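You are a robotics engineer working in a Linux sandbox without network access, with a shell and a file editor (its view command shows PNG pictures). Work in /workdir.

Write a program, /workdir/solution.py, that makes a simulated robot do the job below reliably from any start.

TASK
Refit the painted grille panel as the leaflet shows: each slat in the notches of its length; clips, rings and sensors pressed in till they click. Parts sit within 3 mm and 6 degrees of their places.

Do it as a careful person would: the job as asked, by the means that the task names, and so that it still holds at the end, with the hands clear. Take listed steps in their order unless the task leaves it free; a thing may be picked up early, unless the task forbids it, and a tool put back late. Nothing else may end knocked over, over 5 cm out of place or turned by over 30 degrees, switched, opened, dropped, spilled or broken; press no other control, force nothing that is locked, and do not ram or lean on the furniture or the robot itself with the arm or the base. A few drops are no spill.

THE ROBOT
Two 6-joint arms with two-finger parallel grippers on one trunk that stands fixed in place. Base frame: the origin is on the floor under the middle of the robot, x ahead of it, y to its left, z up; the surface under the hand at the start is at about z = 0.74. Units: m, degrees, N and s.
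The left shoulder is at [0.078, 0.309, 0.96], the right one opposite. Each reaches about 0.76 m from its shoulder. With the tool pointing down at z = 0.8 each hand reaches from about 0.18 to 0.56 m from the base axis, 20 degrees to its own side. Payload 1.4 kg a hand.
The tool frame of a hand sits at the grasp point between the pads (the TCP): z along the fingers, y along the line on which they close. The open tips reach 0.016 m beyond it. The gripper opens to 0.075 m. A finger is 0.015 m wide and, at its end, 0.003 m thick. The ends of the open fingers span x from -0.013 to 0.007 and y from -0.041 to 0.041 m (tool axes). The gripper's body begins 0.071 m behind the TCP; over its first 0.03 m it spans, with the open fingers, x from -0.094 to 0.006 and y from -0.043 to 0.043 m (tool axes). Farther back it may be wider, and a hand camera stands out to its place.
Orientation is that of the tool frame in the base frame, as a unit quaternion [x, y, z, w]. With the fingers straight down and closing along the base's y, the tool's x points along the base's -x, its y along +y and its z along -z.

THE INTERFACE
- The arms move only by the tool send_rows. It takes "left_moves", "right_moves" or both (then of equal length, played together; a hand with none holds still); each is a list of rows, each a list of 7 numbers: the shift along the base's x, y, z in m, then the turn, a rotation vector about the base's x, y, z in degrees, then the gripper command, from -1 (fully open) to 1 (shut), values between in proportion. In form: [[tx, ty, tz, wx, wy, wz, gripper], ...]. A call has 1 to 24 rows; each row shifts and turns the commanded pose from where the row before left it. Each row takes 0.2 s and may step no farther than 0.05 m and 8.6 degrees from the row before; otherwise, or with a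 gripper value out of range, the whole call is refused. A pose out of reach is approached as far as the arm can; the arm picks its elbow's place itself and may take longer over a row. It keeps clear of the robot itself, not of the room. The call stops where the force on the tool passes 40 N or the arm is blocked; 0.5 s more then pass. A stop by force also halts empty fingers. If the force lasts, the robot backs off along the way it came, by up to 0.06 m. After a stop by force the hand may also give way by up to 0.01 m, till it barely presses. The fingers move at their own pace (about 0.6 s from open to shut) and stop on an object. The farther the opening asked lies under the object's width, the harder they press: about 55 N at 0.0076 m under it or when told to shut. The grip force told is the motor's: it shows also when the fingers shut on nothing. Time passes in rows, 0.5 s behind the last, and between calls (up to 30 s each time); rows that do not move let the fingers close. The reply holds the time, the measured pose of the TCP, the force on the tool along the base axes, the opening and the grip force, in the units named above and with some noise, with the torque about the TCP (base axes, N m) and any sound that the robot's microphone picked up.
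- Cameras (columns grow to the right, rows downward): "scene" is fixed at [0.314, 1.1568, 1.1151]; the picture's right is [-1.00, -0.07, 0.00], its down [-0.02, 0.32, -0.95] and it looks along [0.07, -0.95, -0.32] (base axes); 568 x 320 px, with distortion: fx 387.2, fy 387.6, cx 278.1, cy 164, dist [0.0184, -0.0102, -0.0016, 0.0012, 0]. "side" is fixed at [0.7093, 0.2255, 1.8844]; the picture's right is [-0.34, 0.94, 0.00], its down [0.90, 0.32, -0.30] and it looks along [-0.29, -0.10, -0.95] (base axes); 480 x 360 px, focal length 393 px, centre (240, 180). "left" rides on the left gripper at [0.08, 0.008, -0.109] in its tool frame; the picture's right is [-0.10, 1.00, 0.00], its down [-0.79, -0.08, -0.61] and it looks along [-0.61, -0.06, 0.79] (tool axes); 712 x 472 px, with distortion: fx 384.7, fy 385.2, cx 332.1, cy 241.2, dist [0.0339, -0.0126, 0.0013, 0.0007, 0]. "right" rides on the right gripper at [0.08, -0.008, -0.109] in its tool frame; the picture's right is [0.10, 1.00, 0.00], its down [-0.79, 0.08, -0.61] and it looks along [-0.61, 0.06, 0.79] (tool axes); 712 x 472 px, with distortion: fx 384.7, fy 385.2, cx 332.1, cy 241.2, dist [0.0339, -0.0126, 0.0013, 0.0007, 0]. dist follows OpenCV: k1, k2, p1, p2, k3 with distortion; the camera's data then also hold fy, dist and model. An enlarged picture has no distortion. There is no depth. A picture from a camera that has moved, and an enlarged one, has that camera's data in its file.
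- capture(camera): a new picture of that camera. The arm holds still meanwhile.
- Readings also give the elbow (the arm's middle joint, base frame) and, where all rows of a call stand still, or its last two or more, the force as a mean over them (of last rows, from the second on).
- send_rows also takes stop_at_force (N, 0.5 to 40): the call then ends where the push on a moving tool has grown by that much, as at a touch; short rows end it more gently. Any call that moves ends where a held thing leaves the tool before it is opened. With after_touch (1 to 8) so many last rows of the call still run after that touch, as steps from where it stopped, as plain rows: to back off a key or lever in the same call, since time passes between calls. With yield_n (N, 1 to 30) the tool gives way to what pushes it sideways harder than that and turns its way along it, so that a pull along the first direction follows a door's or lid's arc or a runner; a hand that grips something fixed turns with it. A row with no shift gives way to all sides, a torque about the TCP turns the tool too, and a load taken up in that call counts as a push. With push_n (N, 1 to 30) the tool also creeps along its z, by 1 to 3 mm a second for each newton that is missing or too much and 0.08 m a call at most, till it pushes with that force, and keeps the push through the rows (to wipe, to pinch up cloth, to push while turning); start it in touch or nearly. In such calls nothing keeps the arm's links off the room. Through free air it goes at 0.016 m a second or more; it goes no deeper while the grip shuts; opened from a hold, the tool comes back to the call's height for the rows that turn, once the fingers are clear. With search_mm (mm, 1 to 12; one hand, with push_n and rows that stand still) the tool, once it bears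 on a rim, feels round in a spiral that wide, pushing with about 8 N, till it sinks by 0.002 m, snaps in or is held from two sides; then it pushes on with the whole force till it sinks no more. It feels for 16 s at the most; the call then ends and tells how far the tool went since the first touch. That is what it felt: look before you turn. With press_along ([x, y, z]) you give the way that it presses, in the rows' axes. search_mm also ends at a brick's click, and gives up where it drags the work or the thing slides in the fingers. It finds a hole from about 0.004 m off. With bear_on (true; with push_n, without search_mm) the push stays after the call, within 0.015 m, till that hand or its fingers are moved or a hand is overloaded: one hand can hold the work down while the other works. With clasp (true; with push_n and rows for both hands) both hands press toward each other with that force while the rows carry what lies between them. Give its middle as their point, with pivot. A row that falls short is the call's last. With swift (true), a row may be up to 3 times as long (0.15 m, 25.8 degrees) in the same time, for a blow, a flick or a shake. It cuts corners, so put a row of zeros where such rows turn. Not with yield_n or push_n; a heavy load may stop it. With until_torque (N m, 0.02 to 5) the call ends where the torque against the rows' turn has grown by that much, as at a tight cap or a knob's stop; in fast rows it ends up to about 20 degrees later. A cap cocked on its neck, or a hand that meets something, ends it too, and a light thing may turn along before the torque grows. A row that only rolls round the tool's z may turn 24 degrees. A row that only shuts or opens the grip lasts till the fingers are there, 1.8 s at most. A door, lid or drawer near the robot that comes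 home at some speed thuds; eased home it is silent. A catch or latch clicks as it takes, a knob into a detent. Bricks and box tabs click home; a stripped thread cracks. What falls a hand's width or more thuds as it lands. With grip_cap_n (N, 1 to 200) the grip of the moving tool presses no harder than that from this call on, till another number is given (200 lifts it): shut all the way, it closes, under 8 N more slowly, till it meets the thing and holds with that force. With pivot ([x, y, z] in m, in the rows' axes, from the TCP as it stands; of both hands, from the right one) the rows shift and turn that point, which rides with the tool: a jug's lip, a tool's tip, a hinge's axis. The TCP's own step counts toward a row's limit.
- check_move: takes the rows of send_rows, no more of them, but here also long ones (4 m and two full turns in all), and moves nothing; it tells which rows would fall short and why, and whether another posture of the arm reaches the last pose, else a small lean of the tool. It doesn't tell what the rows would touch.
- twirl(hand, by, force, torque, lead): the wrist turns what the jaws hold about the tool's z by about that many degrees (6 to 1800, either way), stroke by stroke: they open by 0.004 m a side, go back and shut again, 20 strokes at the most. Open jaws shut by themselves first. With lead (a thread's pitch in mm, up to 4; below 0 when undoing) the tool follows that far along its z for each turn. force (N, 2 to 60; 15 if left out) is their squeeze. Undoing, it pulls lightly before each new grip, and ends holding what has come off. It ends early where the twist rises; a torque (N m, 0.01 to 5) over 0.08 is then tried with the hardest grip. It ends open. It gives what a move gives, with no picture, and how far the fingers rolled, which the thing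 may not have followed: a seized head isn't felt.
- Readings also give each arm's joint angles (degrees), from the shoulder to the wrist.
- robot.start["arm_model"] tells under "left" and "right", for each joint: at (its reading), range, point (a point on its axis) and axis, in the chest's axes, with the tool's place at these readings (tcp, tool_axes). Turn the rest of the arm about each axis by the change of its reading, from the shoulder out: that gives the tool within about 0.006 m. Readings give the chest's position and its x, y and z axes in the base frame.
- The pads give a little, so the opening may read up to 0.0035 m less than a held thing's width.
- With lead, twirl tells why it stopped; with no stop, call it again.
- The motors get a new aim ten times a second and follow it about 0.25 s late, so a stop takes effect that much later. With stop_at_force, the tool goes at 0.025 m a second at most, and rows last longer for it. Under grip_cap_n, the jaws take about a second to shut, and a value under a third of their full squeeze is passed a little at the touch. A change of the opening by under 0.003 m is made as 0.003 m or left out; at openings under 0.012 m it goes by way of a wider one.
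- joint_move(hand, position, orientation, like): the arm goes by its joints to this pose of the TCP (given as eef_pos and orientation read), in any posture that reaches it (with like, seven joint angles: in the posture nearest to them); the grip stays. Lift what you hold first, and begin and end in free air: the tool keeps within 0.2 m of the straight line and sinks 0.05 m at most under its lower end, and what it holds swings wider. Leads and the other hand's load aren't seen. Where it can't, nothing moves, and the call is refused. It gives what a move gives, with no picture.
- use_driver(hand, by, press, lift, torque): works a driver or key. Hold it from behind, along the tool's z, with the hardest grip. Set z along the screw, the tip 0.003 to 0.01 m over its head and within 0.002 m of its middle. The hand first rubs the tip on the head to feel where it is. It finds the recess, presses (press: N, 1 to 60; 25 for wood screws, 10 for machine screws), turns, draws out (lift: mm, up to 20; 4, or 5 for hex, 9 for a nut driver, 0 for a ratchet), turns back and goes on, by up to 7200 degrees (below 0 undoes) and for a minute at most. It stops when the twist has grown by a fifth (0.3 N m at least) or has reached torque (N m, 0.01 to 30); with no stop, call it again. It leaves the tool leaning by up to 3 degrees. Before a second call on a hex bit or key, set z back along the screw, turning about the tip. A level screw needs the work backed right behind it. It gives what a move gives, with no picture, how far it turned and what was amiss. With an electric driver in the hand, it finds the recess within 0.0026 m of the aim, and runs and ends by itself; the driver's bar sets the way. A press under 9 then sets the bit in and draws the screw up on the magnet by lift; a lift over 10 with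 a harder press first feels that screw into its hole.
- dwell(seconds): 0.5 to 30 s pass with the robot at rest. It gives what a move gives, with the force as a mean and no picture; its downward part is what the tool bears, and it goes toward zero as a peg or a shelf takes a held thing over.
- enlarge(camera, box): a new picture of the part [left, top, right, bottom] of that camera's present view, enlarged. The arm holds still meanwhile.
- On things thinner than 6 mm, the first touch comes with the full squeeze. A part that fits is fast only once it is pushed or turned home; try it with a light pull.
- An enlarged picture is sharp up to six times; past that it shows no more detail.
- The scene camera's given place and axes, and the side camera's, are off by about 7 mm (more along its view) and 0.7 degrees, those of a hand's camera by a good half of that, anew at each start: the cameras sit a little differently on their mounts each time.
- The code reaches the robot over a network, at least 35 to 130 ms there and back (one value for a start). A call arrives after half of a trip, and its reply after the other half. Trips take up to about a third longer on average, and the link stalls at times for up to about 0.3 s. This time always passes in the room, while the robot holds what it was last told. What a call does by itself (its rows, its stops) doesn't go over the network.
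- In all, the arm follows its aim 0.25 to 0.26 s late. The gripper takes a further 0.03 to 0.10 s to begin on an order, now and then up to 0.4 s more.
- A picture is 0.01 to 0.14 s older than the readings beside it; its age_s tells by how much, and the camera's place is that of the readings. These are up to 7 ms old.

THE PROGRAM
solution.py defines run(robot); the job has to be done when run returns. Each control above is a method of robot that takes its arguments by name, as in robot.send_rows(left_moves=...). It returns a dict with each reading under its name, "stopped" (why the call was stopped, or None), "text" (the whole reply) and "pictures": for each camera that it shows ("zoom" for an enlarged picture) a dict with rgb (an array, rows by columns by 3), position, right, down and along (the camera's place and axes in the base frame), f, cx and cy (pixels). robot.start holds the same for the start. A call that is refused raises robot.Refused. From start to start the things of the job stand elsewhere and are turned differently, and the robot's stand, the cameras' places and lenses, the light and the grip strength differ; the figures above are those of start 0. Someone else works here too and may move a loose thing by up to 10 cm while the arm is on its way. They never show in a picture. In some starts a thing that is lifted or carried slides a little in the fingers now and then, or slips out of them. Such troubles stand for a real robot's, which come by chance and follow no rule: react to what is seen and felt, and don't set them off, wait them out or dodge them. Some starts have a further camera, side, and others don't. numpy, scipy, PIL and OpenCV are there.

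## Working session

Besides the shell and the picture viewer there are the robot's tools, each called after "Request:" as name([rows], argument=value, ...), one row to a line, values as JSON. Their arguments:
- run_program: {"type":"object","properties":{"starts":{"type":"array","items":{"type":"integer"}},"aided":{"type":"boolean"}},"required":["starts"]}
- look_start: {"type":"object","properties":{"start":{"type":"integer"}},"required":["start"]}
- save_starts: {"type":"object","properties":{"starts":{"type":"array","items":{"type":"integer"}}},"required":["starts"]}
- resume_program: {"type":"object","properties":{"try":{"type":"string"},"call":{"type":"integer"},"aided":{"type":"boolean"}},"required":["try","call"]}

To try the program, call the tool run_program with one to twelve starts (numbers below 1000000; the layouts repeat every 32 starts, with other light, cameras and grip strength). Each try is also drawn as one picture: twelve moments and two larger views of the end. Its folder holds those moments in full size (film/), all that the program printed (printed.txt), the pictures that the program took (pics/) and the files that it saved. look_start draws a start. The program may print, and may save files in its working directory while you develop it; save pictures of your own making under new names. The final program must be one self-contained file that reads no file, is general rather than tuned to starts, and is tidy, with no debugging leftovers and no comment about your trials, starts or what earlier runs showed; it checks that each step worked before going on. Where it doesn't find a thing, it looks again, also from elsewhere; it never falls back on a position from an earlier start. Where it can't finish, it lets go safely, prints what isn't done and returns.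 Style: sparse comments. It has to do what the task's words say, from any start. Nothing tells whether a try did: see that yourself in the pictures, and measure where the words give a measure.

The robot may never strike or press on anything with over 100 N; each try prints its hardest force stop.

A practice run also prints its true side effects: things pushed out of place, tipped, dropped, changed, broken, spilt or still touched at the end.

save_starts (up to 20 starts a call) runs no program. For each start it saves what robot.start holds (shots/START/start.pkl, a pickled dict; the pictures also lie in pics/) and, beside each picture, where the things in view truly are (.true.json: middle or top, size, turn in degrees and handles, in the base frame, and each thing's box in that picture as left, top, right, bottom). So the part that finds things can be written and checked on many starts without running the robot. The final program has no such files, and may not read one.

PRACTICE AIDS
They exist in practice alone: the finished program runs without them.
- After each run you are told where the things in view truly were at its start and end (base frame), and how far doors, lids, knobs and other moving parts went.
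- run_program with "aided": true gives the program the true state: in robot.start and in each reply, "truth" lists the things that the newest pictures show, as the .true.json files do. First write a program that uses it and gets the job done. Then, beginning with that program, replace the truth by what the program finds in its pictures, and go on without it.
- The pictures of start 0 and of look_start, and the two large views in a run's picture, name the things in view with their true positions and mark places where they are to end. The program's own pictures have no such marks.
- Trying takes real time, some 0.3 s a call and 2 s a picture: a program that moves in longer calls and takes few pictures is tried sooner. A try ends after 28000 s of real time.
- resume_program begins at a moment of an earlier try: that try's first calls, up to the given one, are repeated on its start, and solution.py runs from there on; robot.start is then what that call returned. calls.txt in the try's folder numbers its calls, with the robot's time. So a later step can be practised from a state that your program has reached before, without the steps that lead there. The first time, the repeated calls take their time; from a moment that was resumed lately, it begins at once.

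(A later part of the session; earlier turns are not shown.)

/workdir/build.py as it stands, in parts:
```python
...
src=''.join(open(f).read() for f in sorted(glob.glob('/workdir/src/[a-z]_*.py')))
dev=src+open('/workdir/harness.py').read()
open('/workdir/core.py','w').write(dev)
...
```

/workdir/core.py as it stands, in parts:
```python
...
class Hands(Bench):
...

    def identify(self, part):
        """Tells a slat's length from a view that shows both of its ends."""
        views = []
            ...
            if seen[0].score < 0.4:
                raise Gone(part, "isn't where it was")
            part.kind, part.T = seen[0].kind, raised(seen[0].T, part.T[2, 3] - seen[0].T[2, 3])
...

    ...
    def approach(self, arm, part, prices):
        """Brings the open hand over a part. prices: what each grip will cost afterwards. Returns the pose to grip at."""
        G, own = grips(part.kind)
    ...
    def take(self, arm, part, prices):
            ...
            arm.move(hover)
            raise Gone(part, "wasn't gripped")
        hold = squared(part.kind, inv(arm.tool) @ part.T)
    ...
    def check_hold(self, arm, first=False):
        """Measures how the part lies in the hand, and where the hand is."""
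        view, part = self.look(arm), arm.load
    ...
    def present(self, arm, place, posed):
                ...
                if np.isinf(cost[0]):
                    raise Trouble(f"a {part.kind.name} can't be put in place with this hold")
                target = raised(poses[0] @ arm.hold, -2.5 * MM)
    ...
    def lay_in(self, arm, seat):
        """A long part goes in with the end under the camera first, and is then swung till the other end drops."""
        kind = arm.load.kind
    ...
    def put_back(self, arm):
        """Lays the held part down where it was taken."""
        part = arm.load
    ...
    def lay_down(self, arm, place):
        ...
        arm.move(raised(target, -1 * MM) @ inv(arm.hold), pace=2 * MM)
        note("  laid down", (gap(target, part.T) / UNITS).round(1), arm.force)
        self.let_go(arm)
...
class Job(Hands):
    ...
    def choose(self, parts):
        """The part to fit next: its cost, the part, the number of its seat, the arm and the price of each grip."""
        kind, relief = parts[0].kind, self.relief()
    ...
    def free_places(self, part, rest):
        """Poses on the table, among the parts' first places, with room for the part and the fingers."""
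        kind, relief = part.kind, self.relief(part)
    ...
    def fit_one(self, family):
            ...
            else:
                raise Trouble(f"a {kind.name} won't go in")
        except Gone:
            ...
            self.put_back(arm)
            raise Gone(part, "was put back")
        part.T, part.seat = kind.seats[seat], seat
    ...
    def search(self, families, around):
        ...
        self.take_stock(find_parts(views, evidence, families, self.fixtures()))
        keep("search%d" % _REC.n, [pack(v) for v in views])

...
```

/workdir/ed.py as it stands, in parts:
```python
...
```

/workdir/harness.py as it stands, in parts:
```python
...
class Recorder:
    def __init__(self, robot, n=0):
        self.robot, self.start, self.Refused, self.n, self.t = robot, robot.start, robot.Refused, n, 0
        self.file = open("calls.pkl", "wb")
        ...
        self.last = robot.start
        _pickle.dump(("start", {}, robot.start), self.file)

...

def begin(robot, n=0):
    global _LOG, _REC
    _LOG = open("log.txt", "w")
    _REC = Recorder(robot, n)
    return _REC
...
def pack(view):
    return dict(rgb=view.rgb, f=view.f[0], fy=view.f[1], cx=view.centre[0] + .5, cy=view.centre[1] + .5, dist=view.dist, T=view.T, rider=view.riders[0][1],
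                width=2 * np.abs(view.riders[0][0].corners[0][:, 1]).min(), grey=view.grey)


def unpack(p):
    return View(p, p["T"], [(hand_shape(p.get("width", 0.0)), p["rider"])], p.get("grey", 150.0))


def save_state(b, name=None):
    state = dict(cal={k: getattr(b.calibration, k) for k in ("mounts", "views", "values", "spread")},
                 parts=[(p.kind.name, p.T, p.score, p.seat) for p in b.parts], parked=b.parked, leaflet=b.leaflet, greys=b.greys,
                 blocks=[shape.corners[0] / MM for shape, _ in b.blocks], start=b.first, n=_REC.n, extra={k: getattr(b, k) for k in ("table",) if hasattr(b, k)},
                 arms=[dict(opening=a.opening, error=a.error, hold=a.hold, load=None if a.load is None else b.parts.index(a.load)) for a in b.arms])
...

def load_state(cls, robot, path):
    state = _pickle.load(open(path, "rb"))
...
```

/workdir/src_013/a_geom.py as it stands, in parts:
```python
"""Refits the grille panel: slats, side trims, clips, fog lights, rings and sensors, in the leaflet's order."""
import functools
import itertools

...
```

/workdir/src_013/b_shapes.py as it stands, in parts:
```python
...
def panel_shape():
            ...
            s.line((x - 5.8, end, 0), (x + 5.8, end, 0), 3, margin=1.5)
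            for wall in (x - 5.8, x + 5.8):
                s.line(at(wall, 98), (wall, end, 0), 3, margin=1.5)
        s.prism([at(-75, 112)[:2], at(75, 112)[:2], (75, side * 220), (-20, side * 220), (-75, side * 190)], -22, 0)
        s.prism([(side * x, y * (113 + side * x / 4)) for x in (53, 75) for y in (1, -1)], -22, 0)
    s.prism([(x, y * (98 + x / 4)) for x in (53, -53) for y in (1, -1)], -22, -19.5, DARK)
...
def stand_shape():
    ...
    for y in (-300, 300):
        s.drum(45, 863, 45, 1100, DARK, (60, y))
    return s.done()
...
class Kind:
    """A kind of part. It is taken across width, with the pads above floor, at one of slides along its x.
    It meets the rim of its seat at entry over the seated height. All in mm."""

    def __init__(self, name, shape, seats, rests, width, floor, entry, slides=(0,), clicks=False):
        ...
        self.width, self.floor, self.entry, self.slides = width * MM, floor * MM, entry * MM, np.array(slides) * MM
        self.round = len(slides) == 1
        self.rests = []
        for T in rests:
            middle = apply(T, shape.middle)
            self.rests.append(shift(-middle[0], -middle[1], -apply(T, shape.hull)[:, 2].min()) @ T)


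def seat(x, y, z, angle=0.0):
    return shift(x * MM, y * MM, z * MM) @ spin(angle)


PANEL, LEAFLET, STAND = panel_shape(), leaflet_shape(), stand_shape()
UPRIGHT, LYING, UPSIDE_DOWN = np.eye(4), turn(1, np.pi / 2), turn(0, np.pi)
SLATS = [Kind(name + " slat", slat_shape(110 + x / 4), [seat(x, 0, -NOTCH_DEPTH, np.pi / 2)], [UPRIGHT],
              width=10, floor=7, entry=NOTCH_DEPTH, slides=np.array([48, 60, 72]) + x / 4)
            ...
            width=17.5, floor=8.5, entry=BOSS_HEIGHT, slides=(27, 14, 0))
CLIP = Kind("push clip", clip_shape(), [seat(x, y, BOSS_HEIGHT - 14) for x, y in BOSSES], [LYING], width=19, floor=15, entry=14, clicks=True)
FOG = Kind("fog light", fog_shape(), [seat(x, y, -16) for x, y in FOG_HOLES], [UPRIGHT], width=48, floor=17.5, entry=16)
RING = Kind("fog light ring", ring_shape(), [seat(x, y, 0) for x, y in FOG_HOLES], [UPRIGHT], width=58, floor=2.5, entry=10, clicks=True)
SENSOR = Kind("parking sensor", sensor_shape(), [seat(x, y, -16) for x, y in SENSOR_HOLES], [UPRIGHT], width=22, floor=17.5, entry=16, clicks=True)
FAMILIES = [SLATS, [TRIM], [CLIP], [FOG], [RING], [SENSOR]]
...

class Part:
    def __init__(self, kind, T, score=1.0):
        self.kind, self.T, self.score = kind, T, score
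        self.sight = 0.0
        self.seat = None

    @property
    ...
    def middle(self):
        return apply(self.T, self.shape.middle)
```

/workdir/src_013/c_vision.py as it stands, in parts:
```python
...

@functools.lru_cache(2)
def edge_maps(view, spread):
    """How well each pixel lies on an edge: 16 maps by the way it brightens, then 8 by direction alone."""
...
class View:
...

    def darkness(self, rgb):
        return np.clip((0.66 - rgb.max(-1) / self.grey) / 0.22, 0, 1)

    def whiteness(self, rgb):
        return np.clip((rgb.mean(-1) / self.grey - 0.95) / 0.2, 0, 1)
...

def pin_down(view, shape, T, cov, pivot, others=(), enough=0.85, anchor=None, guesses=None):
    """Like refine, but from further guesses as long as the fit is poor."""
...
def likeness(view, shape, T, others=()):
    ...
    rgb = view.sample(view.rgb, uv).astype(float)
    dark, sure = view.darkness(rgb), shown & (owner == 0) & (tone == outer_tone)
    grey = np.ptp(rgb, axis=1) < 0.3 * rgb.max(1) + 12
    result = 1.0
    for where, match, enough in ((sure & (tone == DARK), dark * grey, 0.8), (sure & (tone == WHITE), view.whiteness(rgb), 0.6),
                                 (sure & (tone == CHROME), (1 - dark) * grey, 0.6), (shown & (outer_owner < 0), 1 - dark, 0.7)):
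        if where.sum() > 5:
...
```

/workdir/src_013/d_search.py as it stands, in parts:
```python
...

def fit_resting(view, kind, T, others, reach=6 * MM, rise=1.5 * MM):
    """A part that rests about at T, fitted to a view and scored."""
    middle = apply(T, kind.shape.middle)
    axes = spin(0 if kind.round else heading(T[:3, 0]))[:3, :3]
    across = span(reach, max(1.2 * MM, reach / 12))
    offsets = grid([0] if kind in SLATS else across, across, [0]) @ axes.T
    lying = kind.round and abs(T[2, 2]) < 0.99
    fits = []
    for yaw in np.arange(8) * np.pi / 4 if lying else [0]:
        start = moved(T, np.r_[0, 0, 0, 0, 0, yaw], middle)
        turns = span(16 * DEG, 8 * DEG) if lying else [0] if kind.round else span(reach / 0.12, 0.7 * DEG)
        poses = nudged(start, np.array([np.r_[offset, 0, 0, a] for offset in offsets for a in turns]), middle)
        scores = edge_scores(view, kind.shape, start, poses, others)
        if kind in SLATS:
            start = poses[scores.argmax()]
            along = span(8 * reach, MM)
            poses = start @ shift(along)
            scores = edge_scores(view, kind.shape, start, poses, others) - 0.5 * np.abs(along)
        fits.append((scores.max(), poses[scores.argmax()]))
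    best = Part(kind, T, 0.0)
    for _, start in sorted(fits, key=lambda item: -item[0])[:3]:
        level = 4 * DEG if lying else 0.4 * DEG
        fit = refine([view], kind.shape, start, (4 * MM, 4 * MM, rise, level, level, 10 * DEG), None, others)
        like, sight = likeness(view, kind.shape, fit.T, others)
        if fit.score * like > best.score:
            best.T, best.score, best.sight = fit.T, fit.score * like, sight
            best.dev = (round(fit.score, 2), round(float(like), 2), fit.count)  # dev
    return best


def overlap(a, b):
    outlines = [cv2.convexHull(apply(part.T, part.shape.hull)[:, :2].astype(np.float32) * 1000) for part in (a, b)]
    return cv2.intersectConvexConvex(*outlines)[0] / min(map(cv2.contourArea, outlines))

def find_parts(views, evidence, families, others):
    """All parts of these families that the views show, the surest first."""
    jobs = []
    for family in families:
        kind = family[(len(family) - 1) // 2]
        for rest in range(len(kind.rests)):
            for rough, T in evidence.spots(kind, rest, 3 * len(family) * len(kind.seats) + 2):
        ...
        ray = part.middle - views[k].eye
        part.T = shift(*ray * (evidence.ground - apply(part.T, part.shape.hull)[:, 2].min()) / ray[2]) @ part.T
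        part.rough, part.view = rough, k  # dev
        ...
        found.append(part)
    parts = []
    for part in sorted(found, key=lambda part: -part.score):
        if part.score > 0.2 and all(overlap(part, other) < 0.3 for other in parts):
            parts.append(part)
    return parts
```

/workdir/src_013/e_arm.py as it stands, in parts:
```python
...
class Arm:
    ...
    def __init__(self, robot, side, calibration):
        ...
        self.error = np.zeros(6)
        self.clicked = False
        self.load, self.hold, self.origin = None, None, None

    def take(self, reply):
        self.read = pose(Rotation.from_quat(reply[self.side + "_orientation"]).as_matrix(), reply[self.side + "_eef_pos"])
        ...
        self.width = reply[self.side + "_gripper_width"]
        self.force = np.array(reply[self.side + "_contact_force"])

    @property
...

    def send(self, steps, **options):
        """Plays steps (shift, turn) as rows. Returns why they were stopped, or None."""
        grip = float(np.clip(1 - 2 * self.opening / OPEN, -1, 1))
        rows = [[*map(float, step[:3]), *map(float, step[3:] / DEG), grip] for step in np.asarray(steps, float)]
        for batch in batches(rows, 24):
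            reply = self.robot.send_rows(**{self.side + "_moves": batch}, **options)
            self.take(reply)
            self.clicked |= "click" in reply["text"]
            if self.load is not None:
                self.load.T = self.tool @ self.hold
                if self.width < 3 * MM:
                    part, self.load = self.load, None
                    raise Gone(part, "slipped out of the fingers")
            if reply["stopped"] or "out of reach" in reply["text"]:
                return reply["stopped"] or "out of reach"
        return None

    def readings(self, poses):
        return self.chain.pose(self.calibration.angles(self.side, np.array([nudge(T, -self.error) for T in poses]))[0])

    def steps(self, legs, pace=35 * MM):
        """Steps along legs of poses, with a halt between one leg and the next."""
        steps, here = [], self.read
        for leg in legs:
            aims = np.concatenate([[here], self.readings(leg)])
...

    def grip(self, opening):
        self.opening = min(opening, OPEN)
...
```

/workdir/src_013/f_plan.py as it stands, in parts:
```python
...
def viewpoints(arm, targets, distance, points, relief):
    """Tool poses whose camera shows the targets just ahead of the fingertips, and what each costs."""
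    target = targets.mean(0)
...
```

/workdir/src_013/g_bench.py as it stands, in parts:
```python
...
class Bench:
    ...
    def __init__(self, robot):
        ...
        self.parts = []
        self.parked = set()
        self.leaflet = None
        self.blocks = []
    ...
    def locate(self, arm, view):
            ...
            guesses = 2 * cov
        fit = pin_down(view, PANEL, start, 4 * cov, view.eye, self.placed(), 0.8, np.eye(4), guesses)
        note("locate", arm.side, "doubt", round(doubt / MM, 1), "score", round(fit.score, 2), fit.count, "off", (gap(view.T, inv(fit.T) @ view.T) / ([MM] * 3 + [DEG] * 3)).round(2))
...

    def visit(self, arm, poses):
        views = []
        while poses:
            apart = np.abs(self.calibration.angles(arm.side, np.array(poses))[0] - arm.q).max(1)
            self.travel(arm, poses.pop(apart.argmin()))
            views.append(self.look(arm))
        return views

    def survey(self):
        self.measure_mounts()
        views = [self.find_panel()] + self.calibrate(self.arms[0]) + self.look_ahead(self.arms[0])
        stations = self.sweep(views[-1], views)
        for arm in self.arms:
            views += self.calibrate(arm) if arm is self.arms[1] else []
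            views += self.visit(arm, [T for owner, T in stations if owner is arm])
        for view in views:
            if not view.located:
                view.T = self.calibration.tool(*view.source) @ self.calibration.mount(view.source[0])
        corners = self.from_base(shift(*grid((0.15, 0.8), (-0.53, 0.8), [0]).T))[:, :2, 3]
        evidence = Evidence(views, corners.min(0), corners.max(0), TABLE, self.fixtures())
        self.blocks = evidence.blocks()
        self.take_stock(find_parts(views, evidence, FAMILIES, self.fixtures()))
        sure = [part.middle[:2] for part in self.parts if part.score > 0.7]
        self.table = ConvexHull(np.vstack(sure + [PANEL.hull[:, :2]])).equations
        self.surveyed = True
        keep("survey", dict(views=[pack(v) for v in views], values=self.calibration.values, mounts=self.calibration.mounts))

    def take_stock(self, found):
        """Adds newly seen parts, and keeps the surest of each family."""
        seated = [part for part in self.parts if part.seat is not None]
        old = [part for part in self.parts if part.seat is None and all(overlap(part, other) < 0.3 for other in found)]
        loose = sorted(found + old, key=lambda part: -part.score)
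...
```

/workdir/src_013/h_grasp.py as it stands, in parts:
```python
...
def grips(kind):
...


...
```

```bash
cd /workdir && python3 - <<'E'
from ed import *
B='src/b_shapes.py'
sub(B,'''            for wall in (x - 5.8, x + 5.8):
                s.line(at(wall, 98), (wall, end, 0), 3, margin=1.5)
''','''            for wall in (x - 5.8, x + 5.8):
                s.line(at(wall, 98), (wall, end, 0), 3, margin=1.5)
        s.prism([at(x, y)[:2] for x in (-53, 53) for y in (98, 113)], -22, -NOTCH_DEPTH - 0.5, DARK)
''')
sub(B,"s.drum(45, 863, 45, 1100, DARK, (60, y))","s.drum(80, 863, 80, 1100, DARK, (60, y))")
sub(B,'''UPRIGHT, LYING, UPSIDE_DOWN = np.eye(4), turn(1, np.pi / 2), turn(0, np.pi)
''','''UPRIGHT, UPSIDE_DOWN, ON_SIDE, LYING, PROPPED = np.eye(4), turn(0, np.pi), turn(0, np.pi / 2), turn(1, np.pi / 2), turn(1, 77 * DEG)
''')
sub(B,"np.pi / 2)], [UPRIGHT],","np.pi / 2)], [UPRIGHT, ON_SIDE],")
sub(B,"[seat(x, y, BOSS_HEIGHT - 14) for x, y in BOSSES], [LYING], width=19, floor=15, entry=14, clicks=True)","[seat(x, y, -6.5) for x, y in BOSSES], [LYING, UPSIDE_DOWN],\n            width=19, floor=15, entry=12.5, clicks=True)")
sub(B,"for x, y in FOG_HOLES], [UPRIGHT], width=48","for x, y in FOG_HOLES], [UPRIGHT, PROPPED], width=48")
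sub(B,"for x, y in SENSOR_HOLES], [UPRIGHT], width=22","for x, y in SENSOR_HOLES], [UPRIGHT, PROPPED, UPSIDE_DOWN],\n              width=22")
sub(B,'''    """A kind of part. It is taken across width, with the pads above floor, at one of slides along its x.
    It meets the rim of its seat at entry over the seated height. All in mm."""''','''    """A kind of part. It is taken across width, with the pads above floor, at one of slides along its x.
    It meets the rim of its seat at entry over the seated height. All in mm. The first of its rests is the usual one."""''')
sub(B,'''        self.sight = 0.0
        self.seat = None
''','''        self.sight, self.edges = 0.0, 0.0
        self.seat = None
''')
sub(B,'''        return apply(self.T, self.shape.middle)
''','''        return apply(self.T, self.shape.middle)

    @property
    def corners(self):
        return apply(self.T, self.shape.hull)

    @property
    def on_table(self):
        return self.middle[2] < TABLE + min(self.shape.radius, 26 * MM) and self.corners[:, 2].min() < TABLE + 3 * MM
''')

C='src/c_vision.py'
func(C,'darkness','''
    def darkness(self, rgb, light=1.0):
        return np.clip((0.66 - rgb.max(-1) / (light * self.grey)) / 0.22, 0, 1)
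''')
func(C,'whiteness','''
    def whiteness(self, rgb, light=1.0):
        return np.clip((rgb.mean(-1) / (light * self.grey) - 0.95) / 0.2, 0, 1)
''')
sub(C,'''    dark, sure = view.darkness(rgb), shown & (owner == 0) & (tone == outer_tone)
''','''    sure, beside = shown & (owner == 0) & (tone == outer_tone), shown & (outer_owner < 0)
    light = np.clip(np.percentile(rgb[beside].max(1), 40) / view.grey, 0.4, 1) if beside.sum() > 5 else 0.8
    dark = view.darkness(rgb, light)
''')
sub(C,'''    for where, match, enough in ((sure & (tone == DARK), dark * grey, 0.8), (sure & (tone == WHITE), view.whiteness(rgb), 0.6),
                                 (sure & (tone == CHROME), (1 - dark) * grey, 0.6), (shown & (outer_owner < 0), 1 - dark, 0.7)):''',
'''    for where, match, enough in ((sure & (tone == DARK), dark * grey, 0.8), (sure & (tone == WHITE), view.whiteness(rgb, light), 0.6),
                                 (sure & (tone == CHROME), (1 - dark) * grey, 0.6), (beside, 1 - dark, 0.7)):''')
E
cat off.py dv.py; python3 build.py; for s in 0 1 2 3; do python3 t5.py $s; done 2>&1 | cut -c1-200
```

```text
from dv import *
import tab,time,sys
from types import SimpleNamespace as NS
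def load(s,run='010'):
    d=pickle.load(open(f'runs/{run}_start{s}/survey.pkl','rb'))
    views=[View(p,p['T'],[(hand_shape(0.0),p['rider'])]) for p in d['views']]
    P=nudge(np.eye(4),d['values'][:6])
    return views,P,d
def truth(s,P):
    out=[]
    for t in tab.truth(s%32):
        out.append((t['name'],apply(inv(P),t['centre']),t['yaw']*DEG-heading(P[:3,0]),t['tilt']))
    return out
from core import *
import pickle
from mont import mont
def draw(view,items,sc=1,others=(),crop=None):
    im=cv2.resize(view.rgb[:,:,::-1],None,fx=sc,fy=sc,interpolation=cv2.INTER_CUBIC); U=[]
    for k,(shape,T) in enumerate(items):
        p,t,s=outline(view,shape,T,list(others)+[x for j,x in enumerate(items) if j!=k])
        if not len(p): continue
        uv,n=image_edges(view,p,t); uv=(uv+0.5)*sc-0.5; U.append(uv)
        for u,nn,ss in zip(uv,n,s):
            cv2.circle(im,(int(u[0]*16),int(u[1]*16)),12,(0,255,255) if ss==0 else (0,0,255),-1,cv2.LINE_AA,4)
    if crop and U:
        U=np.vstack(U); c=(U.min(0)+U.max(0))/2; h=max(np.ptp(U[:,0])/1.5,np.ptp(U[:,1]))/2+crop
        im=cv2.getRectSubPix(im,(int(h*3),int(h*2)),tuple(map(float,c)))
    return im
start 0 blocks 3 t 2.2 12.9 align [2. 1.] 0.4
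   ok  fog light 0.92 (0.92, 1.0, 123) 1.0 rough 0.65 view 7 [  59. -305.  -13.] [ 7.4  0.2 -1. ] 
   ok  push clip 0.85 (0.88, 0.97, 71) 1.0 rough 0.8 view 19 [ -41. -499.  -20.] [-3.6 -2.3 -0.4] 
   ok  side trim 0.82 (0.82, 1.0, 140) 1.0 rough 0.86 view 7 [-109. -314.  -22.] [ 5.  -0.7 -0.5] 
   ok  push clip 0.8 (0.8, 1.0, 78) 1.0 rough 0.76 view 18 [-143. -417.  -20.] [-3.1 -3.9 -0.3] 
   ok  longest slat 0.78 (0.78, 1.0, 94) 1.0 rough 0.79 view 1 [-150.  136.  -19.] [3.9 1.4 0.2] 
   ok  fog light ring 0.72 (0.72, 1.0, 167) 1.0 rough 0.85 view 18 [  72. -498.  -23.] [-5.6 -2.8 -1.2] 
   BAD side trim 0.65 (0.68, 1.0, 104) 0.8 rough 0.79 view 16 [ -28. -666.  -22.]  
   BAD long slat 0.57 (0.82, 1.0, 37) 0.55 rough 0.5 view 8 [-279. -308.  -25.]  
   BAD push clip 0.53 (0.53, 1.0, 75) 1.0 rough 0.64 view 0 [-218.   41.  -20.]  
   BAD shortest slat 0.52 (0.75, 1.0, 45) 0.54 rough 0.51 view 8 [-279.  -99.  -25.]  
   ok  push clip 0.47 (0.71, 0.66, 76) 1.0 rough 0.68 view 12 [-101. -356.  -20.] [ 0.7  1.8 -0. ] 
   missed []
start 1 blocks 1 t 2.2 13.2 align [ 1. 12.] 1.5
   ok  parking sensor 0.9 (0.9, 1.0, 101) 1.0 rough 0.76 view 8 [ 89. 385. -17.] [-1.7  2.6 -3.3] 
   ok  fog light ring 0.68 (0.68, 1.0, 143) 0.9 rough 0.85 view 20 [ -87. -524.  -23.] [-0.2 -6.4 -2. ] 
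   ok  fog light ring 0.67 (0.67, 1.0, 165) 1.0 rough 0.87 view 9 [  3. 490. -23.] [ 0.8  3.3 -3. ] 
   missed []
start 2 blocks 2 t 2.1 12.9 align [ 9. -9.] -1.0
   ok  parking sensor 0.94 (0.94, 1.0, 93) 1.0 rough 0.79 view 8 [ 56. 471. -17.] [-2.1  0.2 -3.6] 
   ok  long slat 0.6 (0.74, 0.82, 111) 1.0 rough 0.82 view 16 [-205. -229.  -19.] [-1.1 -0.4 -1.6] 
   missed []
start 3 blocks 1 t 2.3 13.3 align [-2. -3.] 0.2
   BAD side trim 0.51 (0.51, 1.0, 131) 1.0 rough 0.7 view 20 [-188. -613.  -22.]  
   BAD side trim 0.5 (0.5, 1.0, 134) 1.0 rough 0.62 view 20 [   7. -612.  -22.]  
   ok  longest slat 0.3 (0.95, 0.32, 191) 1.0 rough 0.68 view 7 [-123.  274.  -18.] [ 1.  -2.6 -0.5] 
   missed []
```

```bash
cd /workdir && python3 - <<'E'
from ed import *
C='src/c_vision.py'
sub(C,"((sure & (tone == DARK), dark * grey, 0.8), (sure","((sure & (tone == DARK), view.darkness(rgb) * grey, 0.8), (sure")
D='src/d_search.py'
func(D,'fit_resting','''
def fit_resting(view, kind, T, others, reach=6 * MM, rise=1.5 * MM):
    """A part that rests about at T, fitted to a view and scored."""
    middle = apply(T, kind.shape.middle)
    axes = spin(0 if kind.round else heading(T[:3, 0]))[:3, :3]
    across = span(reach, max(1.2 * MM, reach / 12))
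    offsets = grid(across if kind.round else [0], across, [0]) @ axes.T
    lying = kind.round and abs(T[2, 2]) < 0.99
    fits = []
    for yaw in np.arange(8) * np.pi / 4 if lying else [0]:
        start = moved(T, np.r_[0, 0, 0, 0, 0, yaw], middle)
        turns = span(16 * DEG, 8 * DEG) if lying else [0] if kind.round else span(reach / 0.12, 0.7 * DEG)
        poses = nudged(start, np.array([np.r_[offset, 0, 0, a] for offset in offsets for a in turns]), middle)
        scores = edge_scores(view, kind.shape, start, poses, others)
        if not kind.round:
            start = poses[scores.argmax()]
            along = span((8 if kind in SLATS else 2) * reach, MM)
            poses = start @ shift(along)
            scores = edge_scores(view, kind.shape, start, poses, others) - 0.5 * np.abs(along)
        fits.append((scores.max(), poses[scores.argmax()]))
    best = Part(kind, T, 0.0)
    for _, start in sorted(fits, key=lambda item: -item[0])[:3]:
        level = 4 * DEG if lying else 0.4 * DEG
        fit = refine([view], kind.shape, start, (4 * MM, 4 * MM, rise, level, level, 10 * DEG), None, others)
        like, sight = likeness(view, kind.shape, fit.T, others)
        if fit.score * like > best.score:
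            best.T, best.score, best.sight, best.edges = fit.T, fit.score * like, sight, fit.score
            best.dev = (round(fit.score, 2), round(float(like), 2), fit.count)  # dev
    return best
''')
sub(D,'''def find_parts(views, evidence, families, others):
    """All parts of these families that the views show, the surest first."""
    jobs = []
    for family in families:
        kind = family[(len(family) - 1) // 2]
        for rest in range(len(kind.rests)):''','''def find_parts(views, evidence, families, others, fallen=()):
    """All parts of these families that the views show on the table, the surest first. Fallen kinds may lie in any way."""
    jobs = []
    for family in families:
        kind = family[(len(family) - 1) // 2]
        for rest in range(len(kind.rests) if kind in fallen else 1):''')
sub(D,"apply(part.T, part.shape.hull)[:, 2].min()","part.corners[:, 2].min()")
sub(D,"apply(part.T, part.shape.hull)[:, :2]","part.corners[:, :2]")
E
python3 build.py; (for s in 0 1 2 3; do python3 t5.py $s; done 2>&1 | cut -c1-200 > tmp/a.txt) & (for s in 4 5 6 7; do python3 t5.py $s; done 2>&1 | cut -c1-200 > tmp/b.txt); wait; cat tmp/a.txt tmp/b.txt | awk '!/ok / || $0 ~ / 0\.[0-5][0-9]? \(/ || / 0\.6[01]? \(/'
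```

```text
start 0 blocks 3 t 2.3 7.4 align [2. 1.] 0.4
   BAD side trim 0.64 (0.67, 1.0, 104) 0.8 rough 0.79 view 16 [ -28. -666.  -22.]  
   BAD push clip 0.53 (0.53, 1.0, 75) 1.0 rough 0.64 view 0 [-218.   41.  -20.]  
   missed []
start 1 blocks 1 t 2.1 7.7 align [ 1. 12.] 1.5
   missed []
start 2 blocks 2 t 2.2 8.0 align [ 9. -9.] -1.0
   missed []
start 3 blocks 1 t 2.2 7.6 align [-2. -3.] 0.2
   BAD side trim 0.51 (0.51, 1.0, 131) 1.0 rough 0.7 view 20 [-188. -613.  -22.]  
   BAD side trim 0.51 (0.51, 1.0, 134) 1.0 rough 0.62 view 20 [   7. -612.  -22.]  
   missed []
start 4 blocks 1 t 2.2 7.6 align [ 5. -3.] -0.6
   BAD side trim 0.52 (0.52, 1.0, 141) 1.0 rough 0.63 view 19 [-194. -612.  -22.]  
   missed []
start 5 blocks 1 t 2.0 7.2 align [-13.  11.] 2.0
   BAD side trim 0.97 (0.97, 1.0, 144) 1.0 rough 0.95 view 8 [-53. 508. -22.] [ 1.4 10.  -3. ] side trim
   BAD fog light 0.87 (0.87, 1.0, 125) 1.0 rough 0.74 view 9 [-179.  409.  -13.] [ 3.4 12.4 -2.6] fog light
   BAD parking sensor 0.87 (0.87, 1.0, 95) 1.0 rough 0.93 view 7 [ 65. 413. -17.] [ 3.9  9.7 -4. ] parking sensor
   BAD fog light ring 0.74 (0.74, 1.0, 168) 1.0 rough 0.74 view 7 [ 10. 314. -23.] [ 1.9 10.3 -3.6] fog light ring
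   missed [('side trim', array([-54., 498., -19.])), ('fog light', array([-182.,  397.,  -10.])), ('fog light ring', array([  8., 304., -19.])), ('parking sensor', array([ 61., 403., -13.]))]
start 6 blocks 1 t 2.3 7.7 align [6. 5.] 0.5
   BAD push clip 0.55 (0.55, 1.0, 66) 1.0 rough 0.66 view 16 [-186. -259.  -18.]  
   missed [('shortest slat', array([-171., -166.,  -19.]))]
start 7 blocks 2 t 2.4 8.0 align [-6. 14.] 1.8
   missed []
```

```bash
cd /workdir && cat > tmp/q.py <<'E'
import sys; sys.path.insert(0,'/workdir')
from t5 import *
s=6
views,P,d=load(s)
g=[v.table_grey() for v in views]; grey=np.median([x for x in g if x])
for v,x in zip(views,g): v.grey=x or grey
L=find_leaflet(views[5]); fx=[(PANEL,np.eye(4)),(STAND,inv(P)),(LEAFLET,L)]
c=apply(inv(P),[(0.15,-.53,0),(0.15,.8,0),(.8,-.53,0),(.8,.8,0)])[:,:2]
E=Evidence(views,c.min(0),c.max(0),TABLE,fx)
print([(round(r,2),(T[:2,3]/MM).round().tolist(),round(heading(T[:3,0])/DEG)) for r,T in E.spots(SLATS[1],0,14)])
print([(t[0],(t[1]/MM).round(),round(t[2]/DEG)) for t in truth(s,P) if 'slat' in t[0]])
for p in find_parts(views,E,[SLATS],fx): print(p.kind.name,round(p.score,2),p.dev,p.sight,(p.middle/MM).round(),p.view)
E
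python3 tmp/q.py
```

```text
[(np.float64(0.85), [-160.0, 113.0], 92), (np.float64(0.78), [-232.0, 55.0], 92), (np.float64(0.73), [-104.0, -105.0], 86), (np.float64(0.72), [-276.0, -137.0], 90), (np.float64(0.63), [-276.0, -261.0], 90), (np.float64(0.63), [-180.0, -205.0], 76), (np.float64(0.63), [-364.0, 35.0], 98), (np.float64(0.6), [-168.0, -83.0], 84), (np.float64(0.59), [-98.0, -309.0], 178), (np.float64(0.59), [-250.0, 63.0], 80), (np.float64(0.57), [86.0, 133.0], 92), (np.float64(0.57), [66.0, -337.0], 170), (np.float64(0.57), [-288.0, -145.0], 82), (np.float64(0.56), [-140.0, -97.0], 64)]
[('shortest slat', array([-179., -170.,  -19.]), -99), ('short slat', array([-168.,  110.,  -19.]), -89), ('long slat', array([-114., -116.,  -19.]), -94), ('longest slat', array([-242.,   65.,  -19.]), -89)]
short slat 0.84 (0.84, 1.0, 96) 1.0 [-160.  112.  -19.] 2
longest slat 0.84 (0.84, 1.0, 102) 1.0 [-232.   67.  -19.] 2
long slat 0.83 (0.83, 1.0, 185) 1.0 [-105. -114.  -18.] 4
longest slat 0.46 (0.46, 1.0, 131) 1.0 [ -96. -308.  -19.] 16
longest slat 0.39 (0.39, 1.0, 103) 1.0 [-271. -104.  -19.] 6
longest slat 0.35 (0.49, 0.73, 98) 0.826865671641791 [-167.  -78.  -19.] 6
longest slat 0.28 (0.63, 0.44, 124) 1.0 [-276. -224.  -19.] 19
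shortest slat 0.26 (0.47, 1.0, 39) 0.40344827586206894 [-352.   32.  -19.] 6
shortest slat 0.26 (0.43, 0.61, 115) 1.0 [-182. -213.  -19.] 16
longest slat 0.24 (0.39, 0.8, 85) 0.6176470588235294 [-132.  -91.  -19.] 6
longest slat 0.23 (0.41, 0.57, 88) 0.9945945945945946 [-250.   67.  -19.] 2
```

View /workdir/tmp/ev6.png

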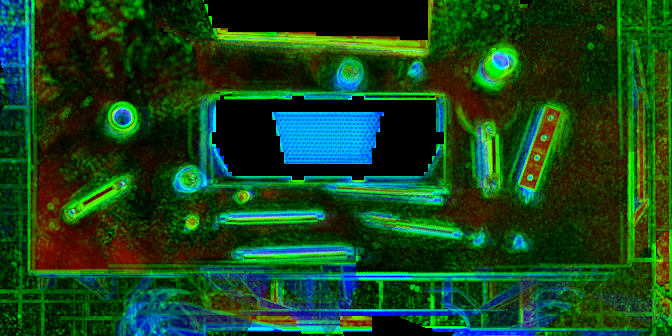

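```bash
cd /workdir && cat >> tmp/q.py <<'E'
T=shift(-0.172,-0.168,TABLE)@spin(81*DEG)
for k,v in enumerate(views):
    m=np.sqrt(sharpness(v,v.T[None],apply(T,SLATS[0].shape.hull),6)[0]).mean()
    if m>0.3:
        p=fit_resting(v,SLATS[0],T,fx,12*MM); print(k,round(m,2),round(p.score,2),getattr(p,'dev',0),(p.middle/MM).round(),round(heading(p.T[:3,0])/DEG,1))
E
python3 tmp/q.py | tail -12; cat runs/010_start6/printed.txt | tail -5
```

```text
longest slat 0.35 (0.49, 0.73, 98) 0.826865671641791 [-167.  -78.  -19.] 6
longest slat 0.28 (0.63, 0.44, 124) 1.0 [-276. -224.  -19.] 19
shortest slat 0.26 (0.47, 1.0, 39) 0.40344827586206894 [-352.   32.  -19.] 6
shortest slat 0.26 (0.43, 0.61, 115) 1.0 [-182. -213.  -19.] 16
longest slat 0.24 (0.39, 0.8, 85) 0.6176470588235294 [-132.  -91.  -19.] 6
longest slat 0.23 (0.41, 0.57, 88) 0.9945945945945946 [-250.   67.  -19.] 2
4 0.53 0.83 (0.83, 1.0, 100) [-170. -168.  -20.] 81.9
6 0.7 0.87 (0.87, 1.0, 82) [-170. -167.  -19.] 82.0
12 0.39 0.73 (0.73, 1.0, 38) [-169. -167.  -20.] 82.4
14 0.43 0.8 (0.8, 1.0, 33) [-171. -162.  -19.] 80.9
16 0.8 0.8 (0.8, 1.0, 110) [-178. -168.  -23.] 82.0
19 0.43 0.69 (0.69, 1.0, 101) [-176. -177.  -18.] 82.0
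```

```bash
cd /workdir && python3 - <<'E'
from ed import *
B='src/b_shapes.py'
sub(B,'''
    @property
    def on_table(self):
        return self.middle[2] < TABLE + min(self.shape.radius, 26 * MM) and self.corners[:, 2].min() < TABLE + 3 * MM
''','')
sub(B,'''class Part:
    def __init__(self, kind, T, score=1.0):
        self.kind, self.T, self.score = kind, T, score
''','''class Part:
    """A part is astray when it lies on anything but the bare table."""

    def __init__(self, kind, T, score=1.0, astray=False):
        self.kind, self.T, self.score, self.astray = kind, T, score, astray
''')
sub(B,'''        self.round = len(slides) == 1
''','''        self.round = len(slides) == 1
        self.ends = shape.middle + np.outer((0.5, -0.5), np.ptp(shape.hull, axis=0) * np.eye(3)[2 if self.round else 0])
''')
sub(B,'''            self.rests.append(shift(-middle[0], -middle[1], -apply(T, shape.hull)[:, 2].min()) @ T)
''','''            self.rests.append(shift(-middle[0], -middle[1], -apply(T, shape.hull)[:, 2].min()) @ T)

    def apart(self, A, B):
        """How far the ends of a part at A are from those of one at B, whichever way round."""
        here, there = apply(A, self.ends), apply(B, self.ends)
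        return min(np.linalg.norm(here - ends, axis=1).max() for ends in (there, there[::-1]))
''')

C='src/c_vision.py'
func(C,'pin_down','''
def pin_down(views, shape, T, cov, pivot, others=(), enough=0.85, anchor=None, guesses=None):
    """Like refine, but from further guesses as long as the fit is poor."""
    anchor = T if anchor is None else anchor
    rounds = ((8, 4), (5, 2), (3, 1), (3, 0.6))
    best = refine(views, shape, T, cov, pivot, others, rounds, anchor)
    if best.score < enough and best.count:
        poses = nudged(T, SCATTER @ np.linalg.cholesky(cov if guesses is None else guesses).T, pivot)
        for k in np.argsort(-sum(edge_scores(view, shape, T, poses, others, 3) for view in views))[:5]:
            fit = refine(views, shape, poses[k], cov, pivot, others, rounds, anchor)
            best = fit if fit.score > best.score and fit.count > 0.6 * best.count else best
            if best.score >= enough:
                break
    return best


def scatter(T, sigma):
    """The covariance, in the world's axes, of errors whose sizes are given along and about the axes of T."""
    spread = np.kron(np.eye(2), T[:3, :3]) * sigma
    return spread @ spread.T
''')
sub(C,'''@functools.lru_cache(2)
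def edge_maps''','''@functools.lru_cache(3)
def edge_maps''')

D='src/d_search.py'
sub(D,'''    offsets = grid(across if kind.round else [0], across, [0]) @ axes.T
''','''    grazing = angle_between(view.eye - middle, UP) > 55 * DEG
    offsets = grid(across if kind.round else [0], across, span(3 * MM * grazing, 1.5 * MM)) @ axes.T
''')
sub(D,'''    parts = []
    for part in sorted(found, key=lambda part: -part.score):
        if part.score > 0.2 and all(overlap(part, other) < 0.3 for other in parts):
            parts.append(part)
    return parts
''','''    return distinct([part for part in found if part.score > 0.35])


def distinct(parts):
    """The surest of parts that would lie in each other, the surest first."""
    kept = []
    for part in sorted(parts, key=lambda part: -part.score):
        if all(overlap(part, other) < 0.3 or (part.astray or other.astray) and part.kind.width != other.kind.width for other in kept):
            kept.append(part)
    return kept


def along_rays(kind, T, eye):
    """Poses that look like T from eye, but lie higher, lower or aslant."""
    heights = np.arange(-30, 25, 3) * MM
    ends = apply(T, kind.ends)
    rays = (ends - eye) / (ends - eye)[:, 2:]
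    if kind.round:
        height, a, b = grid(heights, span(30 * DEG, 15 * DEG), span(30 * DEG, 15 * DEG)).T
        steps = np.c_[np.outer(height, rays.mean(0)), a, b, 0 * a]
    else:
        lifted = ends + grid(heights, heights)[..., None] * rays
        steps = np.c_[lifted.mean(1) - ends.mean(0), np.cross(T[:3, 0], unit(lifted[:, 0] - lifted[:, 1]))]
    return nudged(T, steps, ends.mean(0))


def find_astray(views, kind, around, seats, others, relief):
    """Parts that lie on the panel or on other things: sought in each view alone, then moved along its rays till all agree."""
    def likeliest(T, poses):
        scores = sum(edge_scores(view, kind.shape, T, poses) for view in views)
        return scores.max(), poses[scores.argmax()]

    guesses = []
    for view in views:
        evidence = Evidence([view], around[:2] - 0.14, around[:2] + 0.14, 0.0, others[:1])
        for rest in range(len(kind.rests)):
            for _, T in evidence.spots(kind, rest, 10):
                score, T = likeliest(T, along_rays(kind, T, view.eye))
                guesses.append((score, T) if kind.round else likeliest(T, T @ shift(span(50 * MM, MM))))
    found = []
    for T in seats + [T for _, T in sorted(guesses, key=lambda guess: -guess[0])[:24]]:
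        fit = refine(views, kind.shape, T, [3 * MM] * 3 + [8 * DEG] * 3, None, others)
        points = apply(fit.T, kind.shape.points)
        buried = np.mean(relief.height(points) > points[:, 2] + 3 * MM) > 0.2
        borne = (relief.height(points, 3) - points[:, 2]).max() > -4 * MM and relief.height(points, 2).max() > TABLE
        if borne and not buried and fit.count > 40:
            like, sight = np.mean([likeness(view, kind.shape, fit.T, others) for view in views], 0)
            found.append(Part(kind, fit.T, fit.score * like * min(sight + 0.4, 1), astray=True))
            found[-1].dev = (round(fit.score, 2), round(float(like), 2), fit.count, round(float(sight), 2))  # dev
    return distinct([part for part in found if part.score > 0.35])
''')

A='src/e_arm.py'
sub(A,'''        self.clicked = False
        self.load, self.hold, self.origin = None, None, None
''','''        self.clicked = False
        self.load, self.hold, self.origin = None, None, None
        self.failures = []
''')
sub(A,'''        self.force = np.array(reply[self.side + "_contact_force"])
''','''        self.force = np.array(reply[self.side + "_contact_force"])  # dev
''')
func(A,'send','''
    def send(self, steps, **options):
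        """Plays steps (shift, turn) as rows. Returns why they were stopped, or None."""
        grip = float(np.clip(1 - 2 * self.opening / OPEN, -1, 1))
        rows = [[*map(float, step[:3]), *map(float, step[3:] / DEG), grip] for step in np.asarray(steps, float)]
        for batch in batches(rows, 24):
            try:
                reply = self.robot.send_rows(**{self.side + "_moves": batch}, **options)
            except self.robot.Refused as refusal:
                raise Trouble(f"a move was refused: {refusal}")
            self.take(reply)
            self.clicked |= any(sound in str(reply.get("heard")) for sound in ("snap", "click"))
            if "heard" in reply:  # dev
                note("heard", reply["heard"])
            if self.load is not None:
                self.load.T = self.tool @ self.hold
                if self.width < 3 * MM or "left the tool" in str(reply["stopped"]):
                    part, self.load = self.load, None
                    raise Gone(part, "slipped out of the fingers")
            if reply["stopped"] or "out of reach" in reply["text"]:
                note("stopped", reply["stopped"])
                return reply["stopped"] or "out of reach"
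        return None
''')
func(A,'press','''
    def press(self, force):
        self.send(np.zeros((4, 6)), push_n=force, press_along=[0, 0, -1])
''')
sub(A,'''    def grip(self, opening):''','''    def withdraw(self, T):
        """Moves out of contact to T. After a push the command lies deep under the hand, so this may take several moves."""
        for _ in range(4):
            if self.move(T, pace=10 * MM) == "out of reach" or norm(gap(self.tool, T)[:3]) < 4 * MM:
                break

    def grip(self, opening):''')

F='src/f_plan.py'
sub(F,'''    """Tool poses whose camera shows the targets just ahead of the fingertips, and what each costs."""''','''    """Tool poses whose camera shows the targets just ahead of the fingertips, and what each costs."""''')

G='src/g_bench.py'
sub(G,'''        self.parked = set()
''','''        self.refuted = []
        self.parked = set()
''')
func(G,'travel','''
    def travel(self, arm, goal, opening=0.0):
        for other in self.arms:
            if other is not arm:
                self.park(other)
        self.parked.discard(arm.side)
        self.follow(arm, goal, opening)
''')
func(G,'follow','''
    def follow(self, arm, goal, opening=0.0):
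        relief = self.relief(arm.load)
        if arm.load is None:
            depth = relief.depth(arm.tool[None], self.outline_of(arm), 2)[0]
            if depth > -3 * MM:
                arm.withdraw(raised(arm.tool, depth + 12 * MM))
            arm.opening = opening
        for _ in range(3):
            legs = route(arm, goal, self.outline_of(arm), relief)
            if legs is None:
                break
            stopped = arm.send(arm.steps(legs))
            arm.error = np.zeros(6)
            miss = gap(arm.tool, goal)
            note("travel", arm.side, (goal[:3, 3] / MM).round(), "miss", (miss[:3] / MM).round(1), (miss[3:] / DEG).round(1), stopped)
            if norm(miss[:3]) < 15 * MM and norm(miss[3:]) < 6 * DEG:
                return
            note("SHORT", stopped)
            if stopped not in (None, "out of reach"):
                arm.move(raised(arm.tool, 30 * MM))
        arm.failures.append(goal)
        raise Trouble("the hand finds no clear way")
''')
sub(G,"fit = pin_down(view, PANEL,","fit = pin_down([view], PANEL,")
func(G,'view_of','''
    def view_of(self, targets, distance, arms=None, unlike=(), axis=(0, 0, 0)):
        """A view of some points by the arm that has the best one, from another side (of axis) than the views in unlike."""
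        targets = np.reshape(targets, (-1, 3))
        relief, options = self.relief(), []
        across = np.eye(3) - np.outer(axis, axis)
        for arm in arms or self.arms:
            poses, cost = viewpoints(arm, targets, distance, self.outline_of(arm), relief)
            cameras = poses @ arm.mount
            for view in unlike:
                turned = np.linalg.norm(gap(view.T, cameras)[:, 3:], axis=1)
                parallax = np.arccos(np.clip(unit((cameras[:, :3, 3] - targets.mean(0)) @ across) @ unit((view.eye - targets.mean(0)) @ across), -1, 1))
                cost = cost + 5 * np.maximum(1 - turned / (70 * DEG), 0) + 6 * np.maximum(1 - parallax / (35 * DEG), 0)
            options.append((cost.min() + 2 * (arm.side in self.parked), arm, poses[cost.argmin()]))
        cost, arm, T = min(options, key=lambda option: option[0])
        if not np.isfinite(cost):
            raise Trouble("no camera can be brought there")
        self.travel(arm, T)
        return self.look(arm)
''')
func(G,'sweep','''
    def sweep(self, known):
        """Tool poses for each arm which, with the known views, show the whole table within reach."""
        x, y = grid(np.arange(0.18, 0.8, 0.03), np.arange(-0.51, 0.79, 0.03)).T
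        cells = self.from_base(shift(x, y, 0.75))[np.hypot(x - 0.06, np.abs(y) - 0.3) < 0.76, :3, 3]
        relief = self.relief()
        cells = cells[Relief(self.fixtures()).height(cells) < TABLE + 10 * MM]
        wanted = np.ones(len(cells)) - sum(sharpness(view, view.T[None], cells)[0] for view in known)
        azimuth, out, z, yaw, tilt = grid(span(66 * DEG, 11 * DEG), (0.26, 0.34, 0.42, 0.48), (-0.03, 0.03, 0.08), span(108 * DEG, 27 * DEG), span(15 * DEG, 15 * DEG)).T
        options, gains = [], []
        for arm in self.arms:
            poses = self.from_base(shift(*arm.chain.base) @ spin(azimuth) @ shift(out, 0, z) @ tool_turn(yaw, tilt))
            poses = poses[strain(arm, poses) < 1]
            poses = poses[relief.depth(poses, self.outline_of(arm), 3) < -20 * MM]
            options += [(arm, T) for T in poses]
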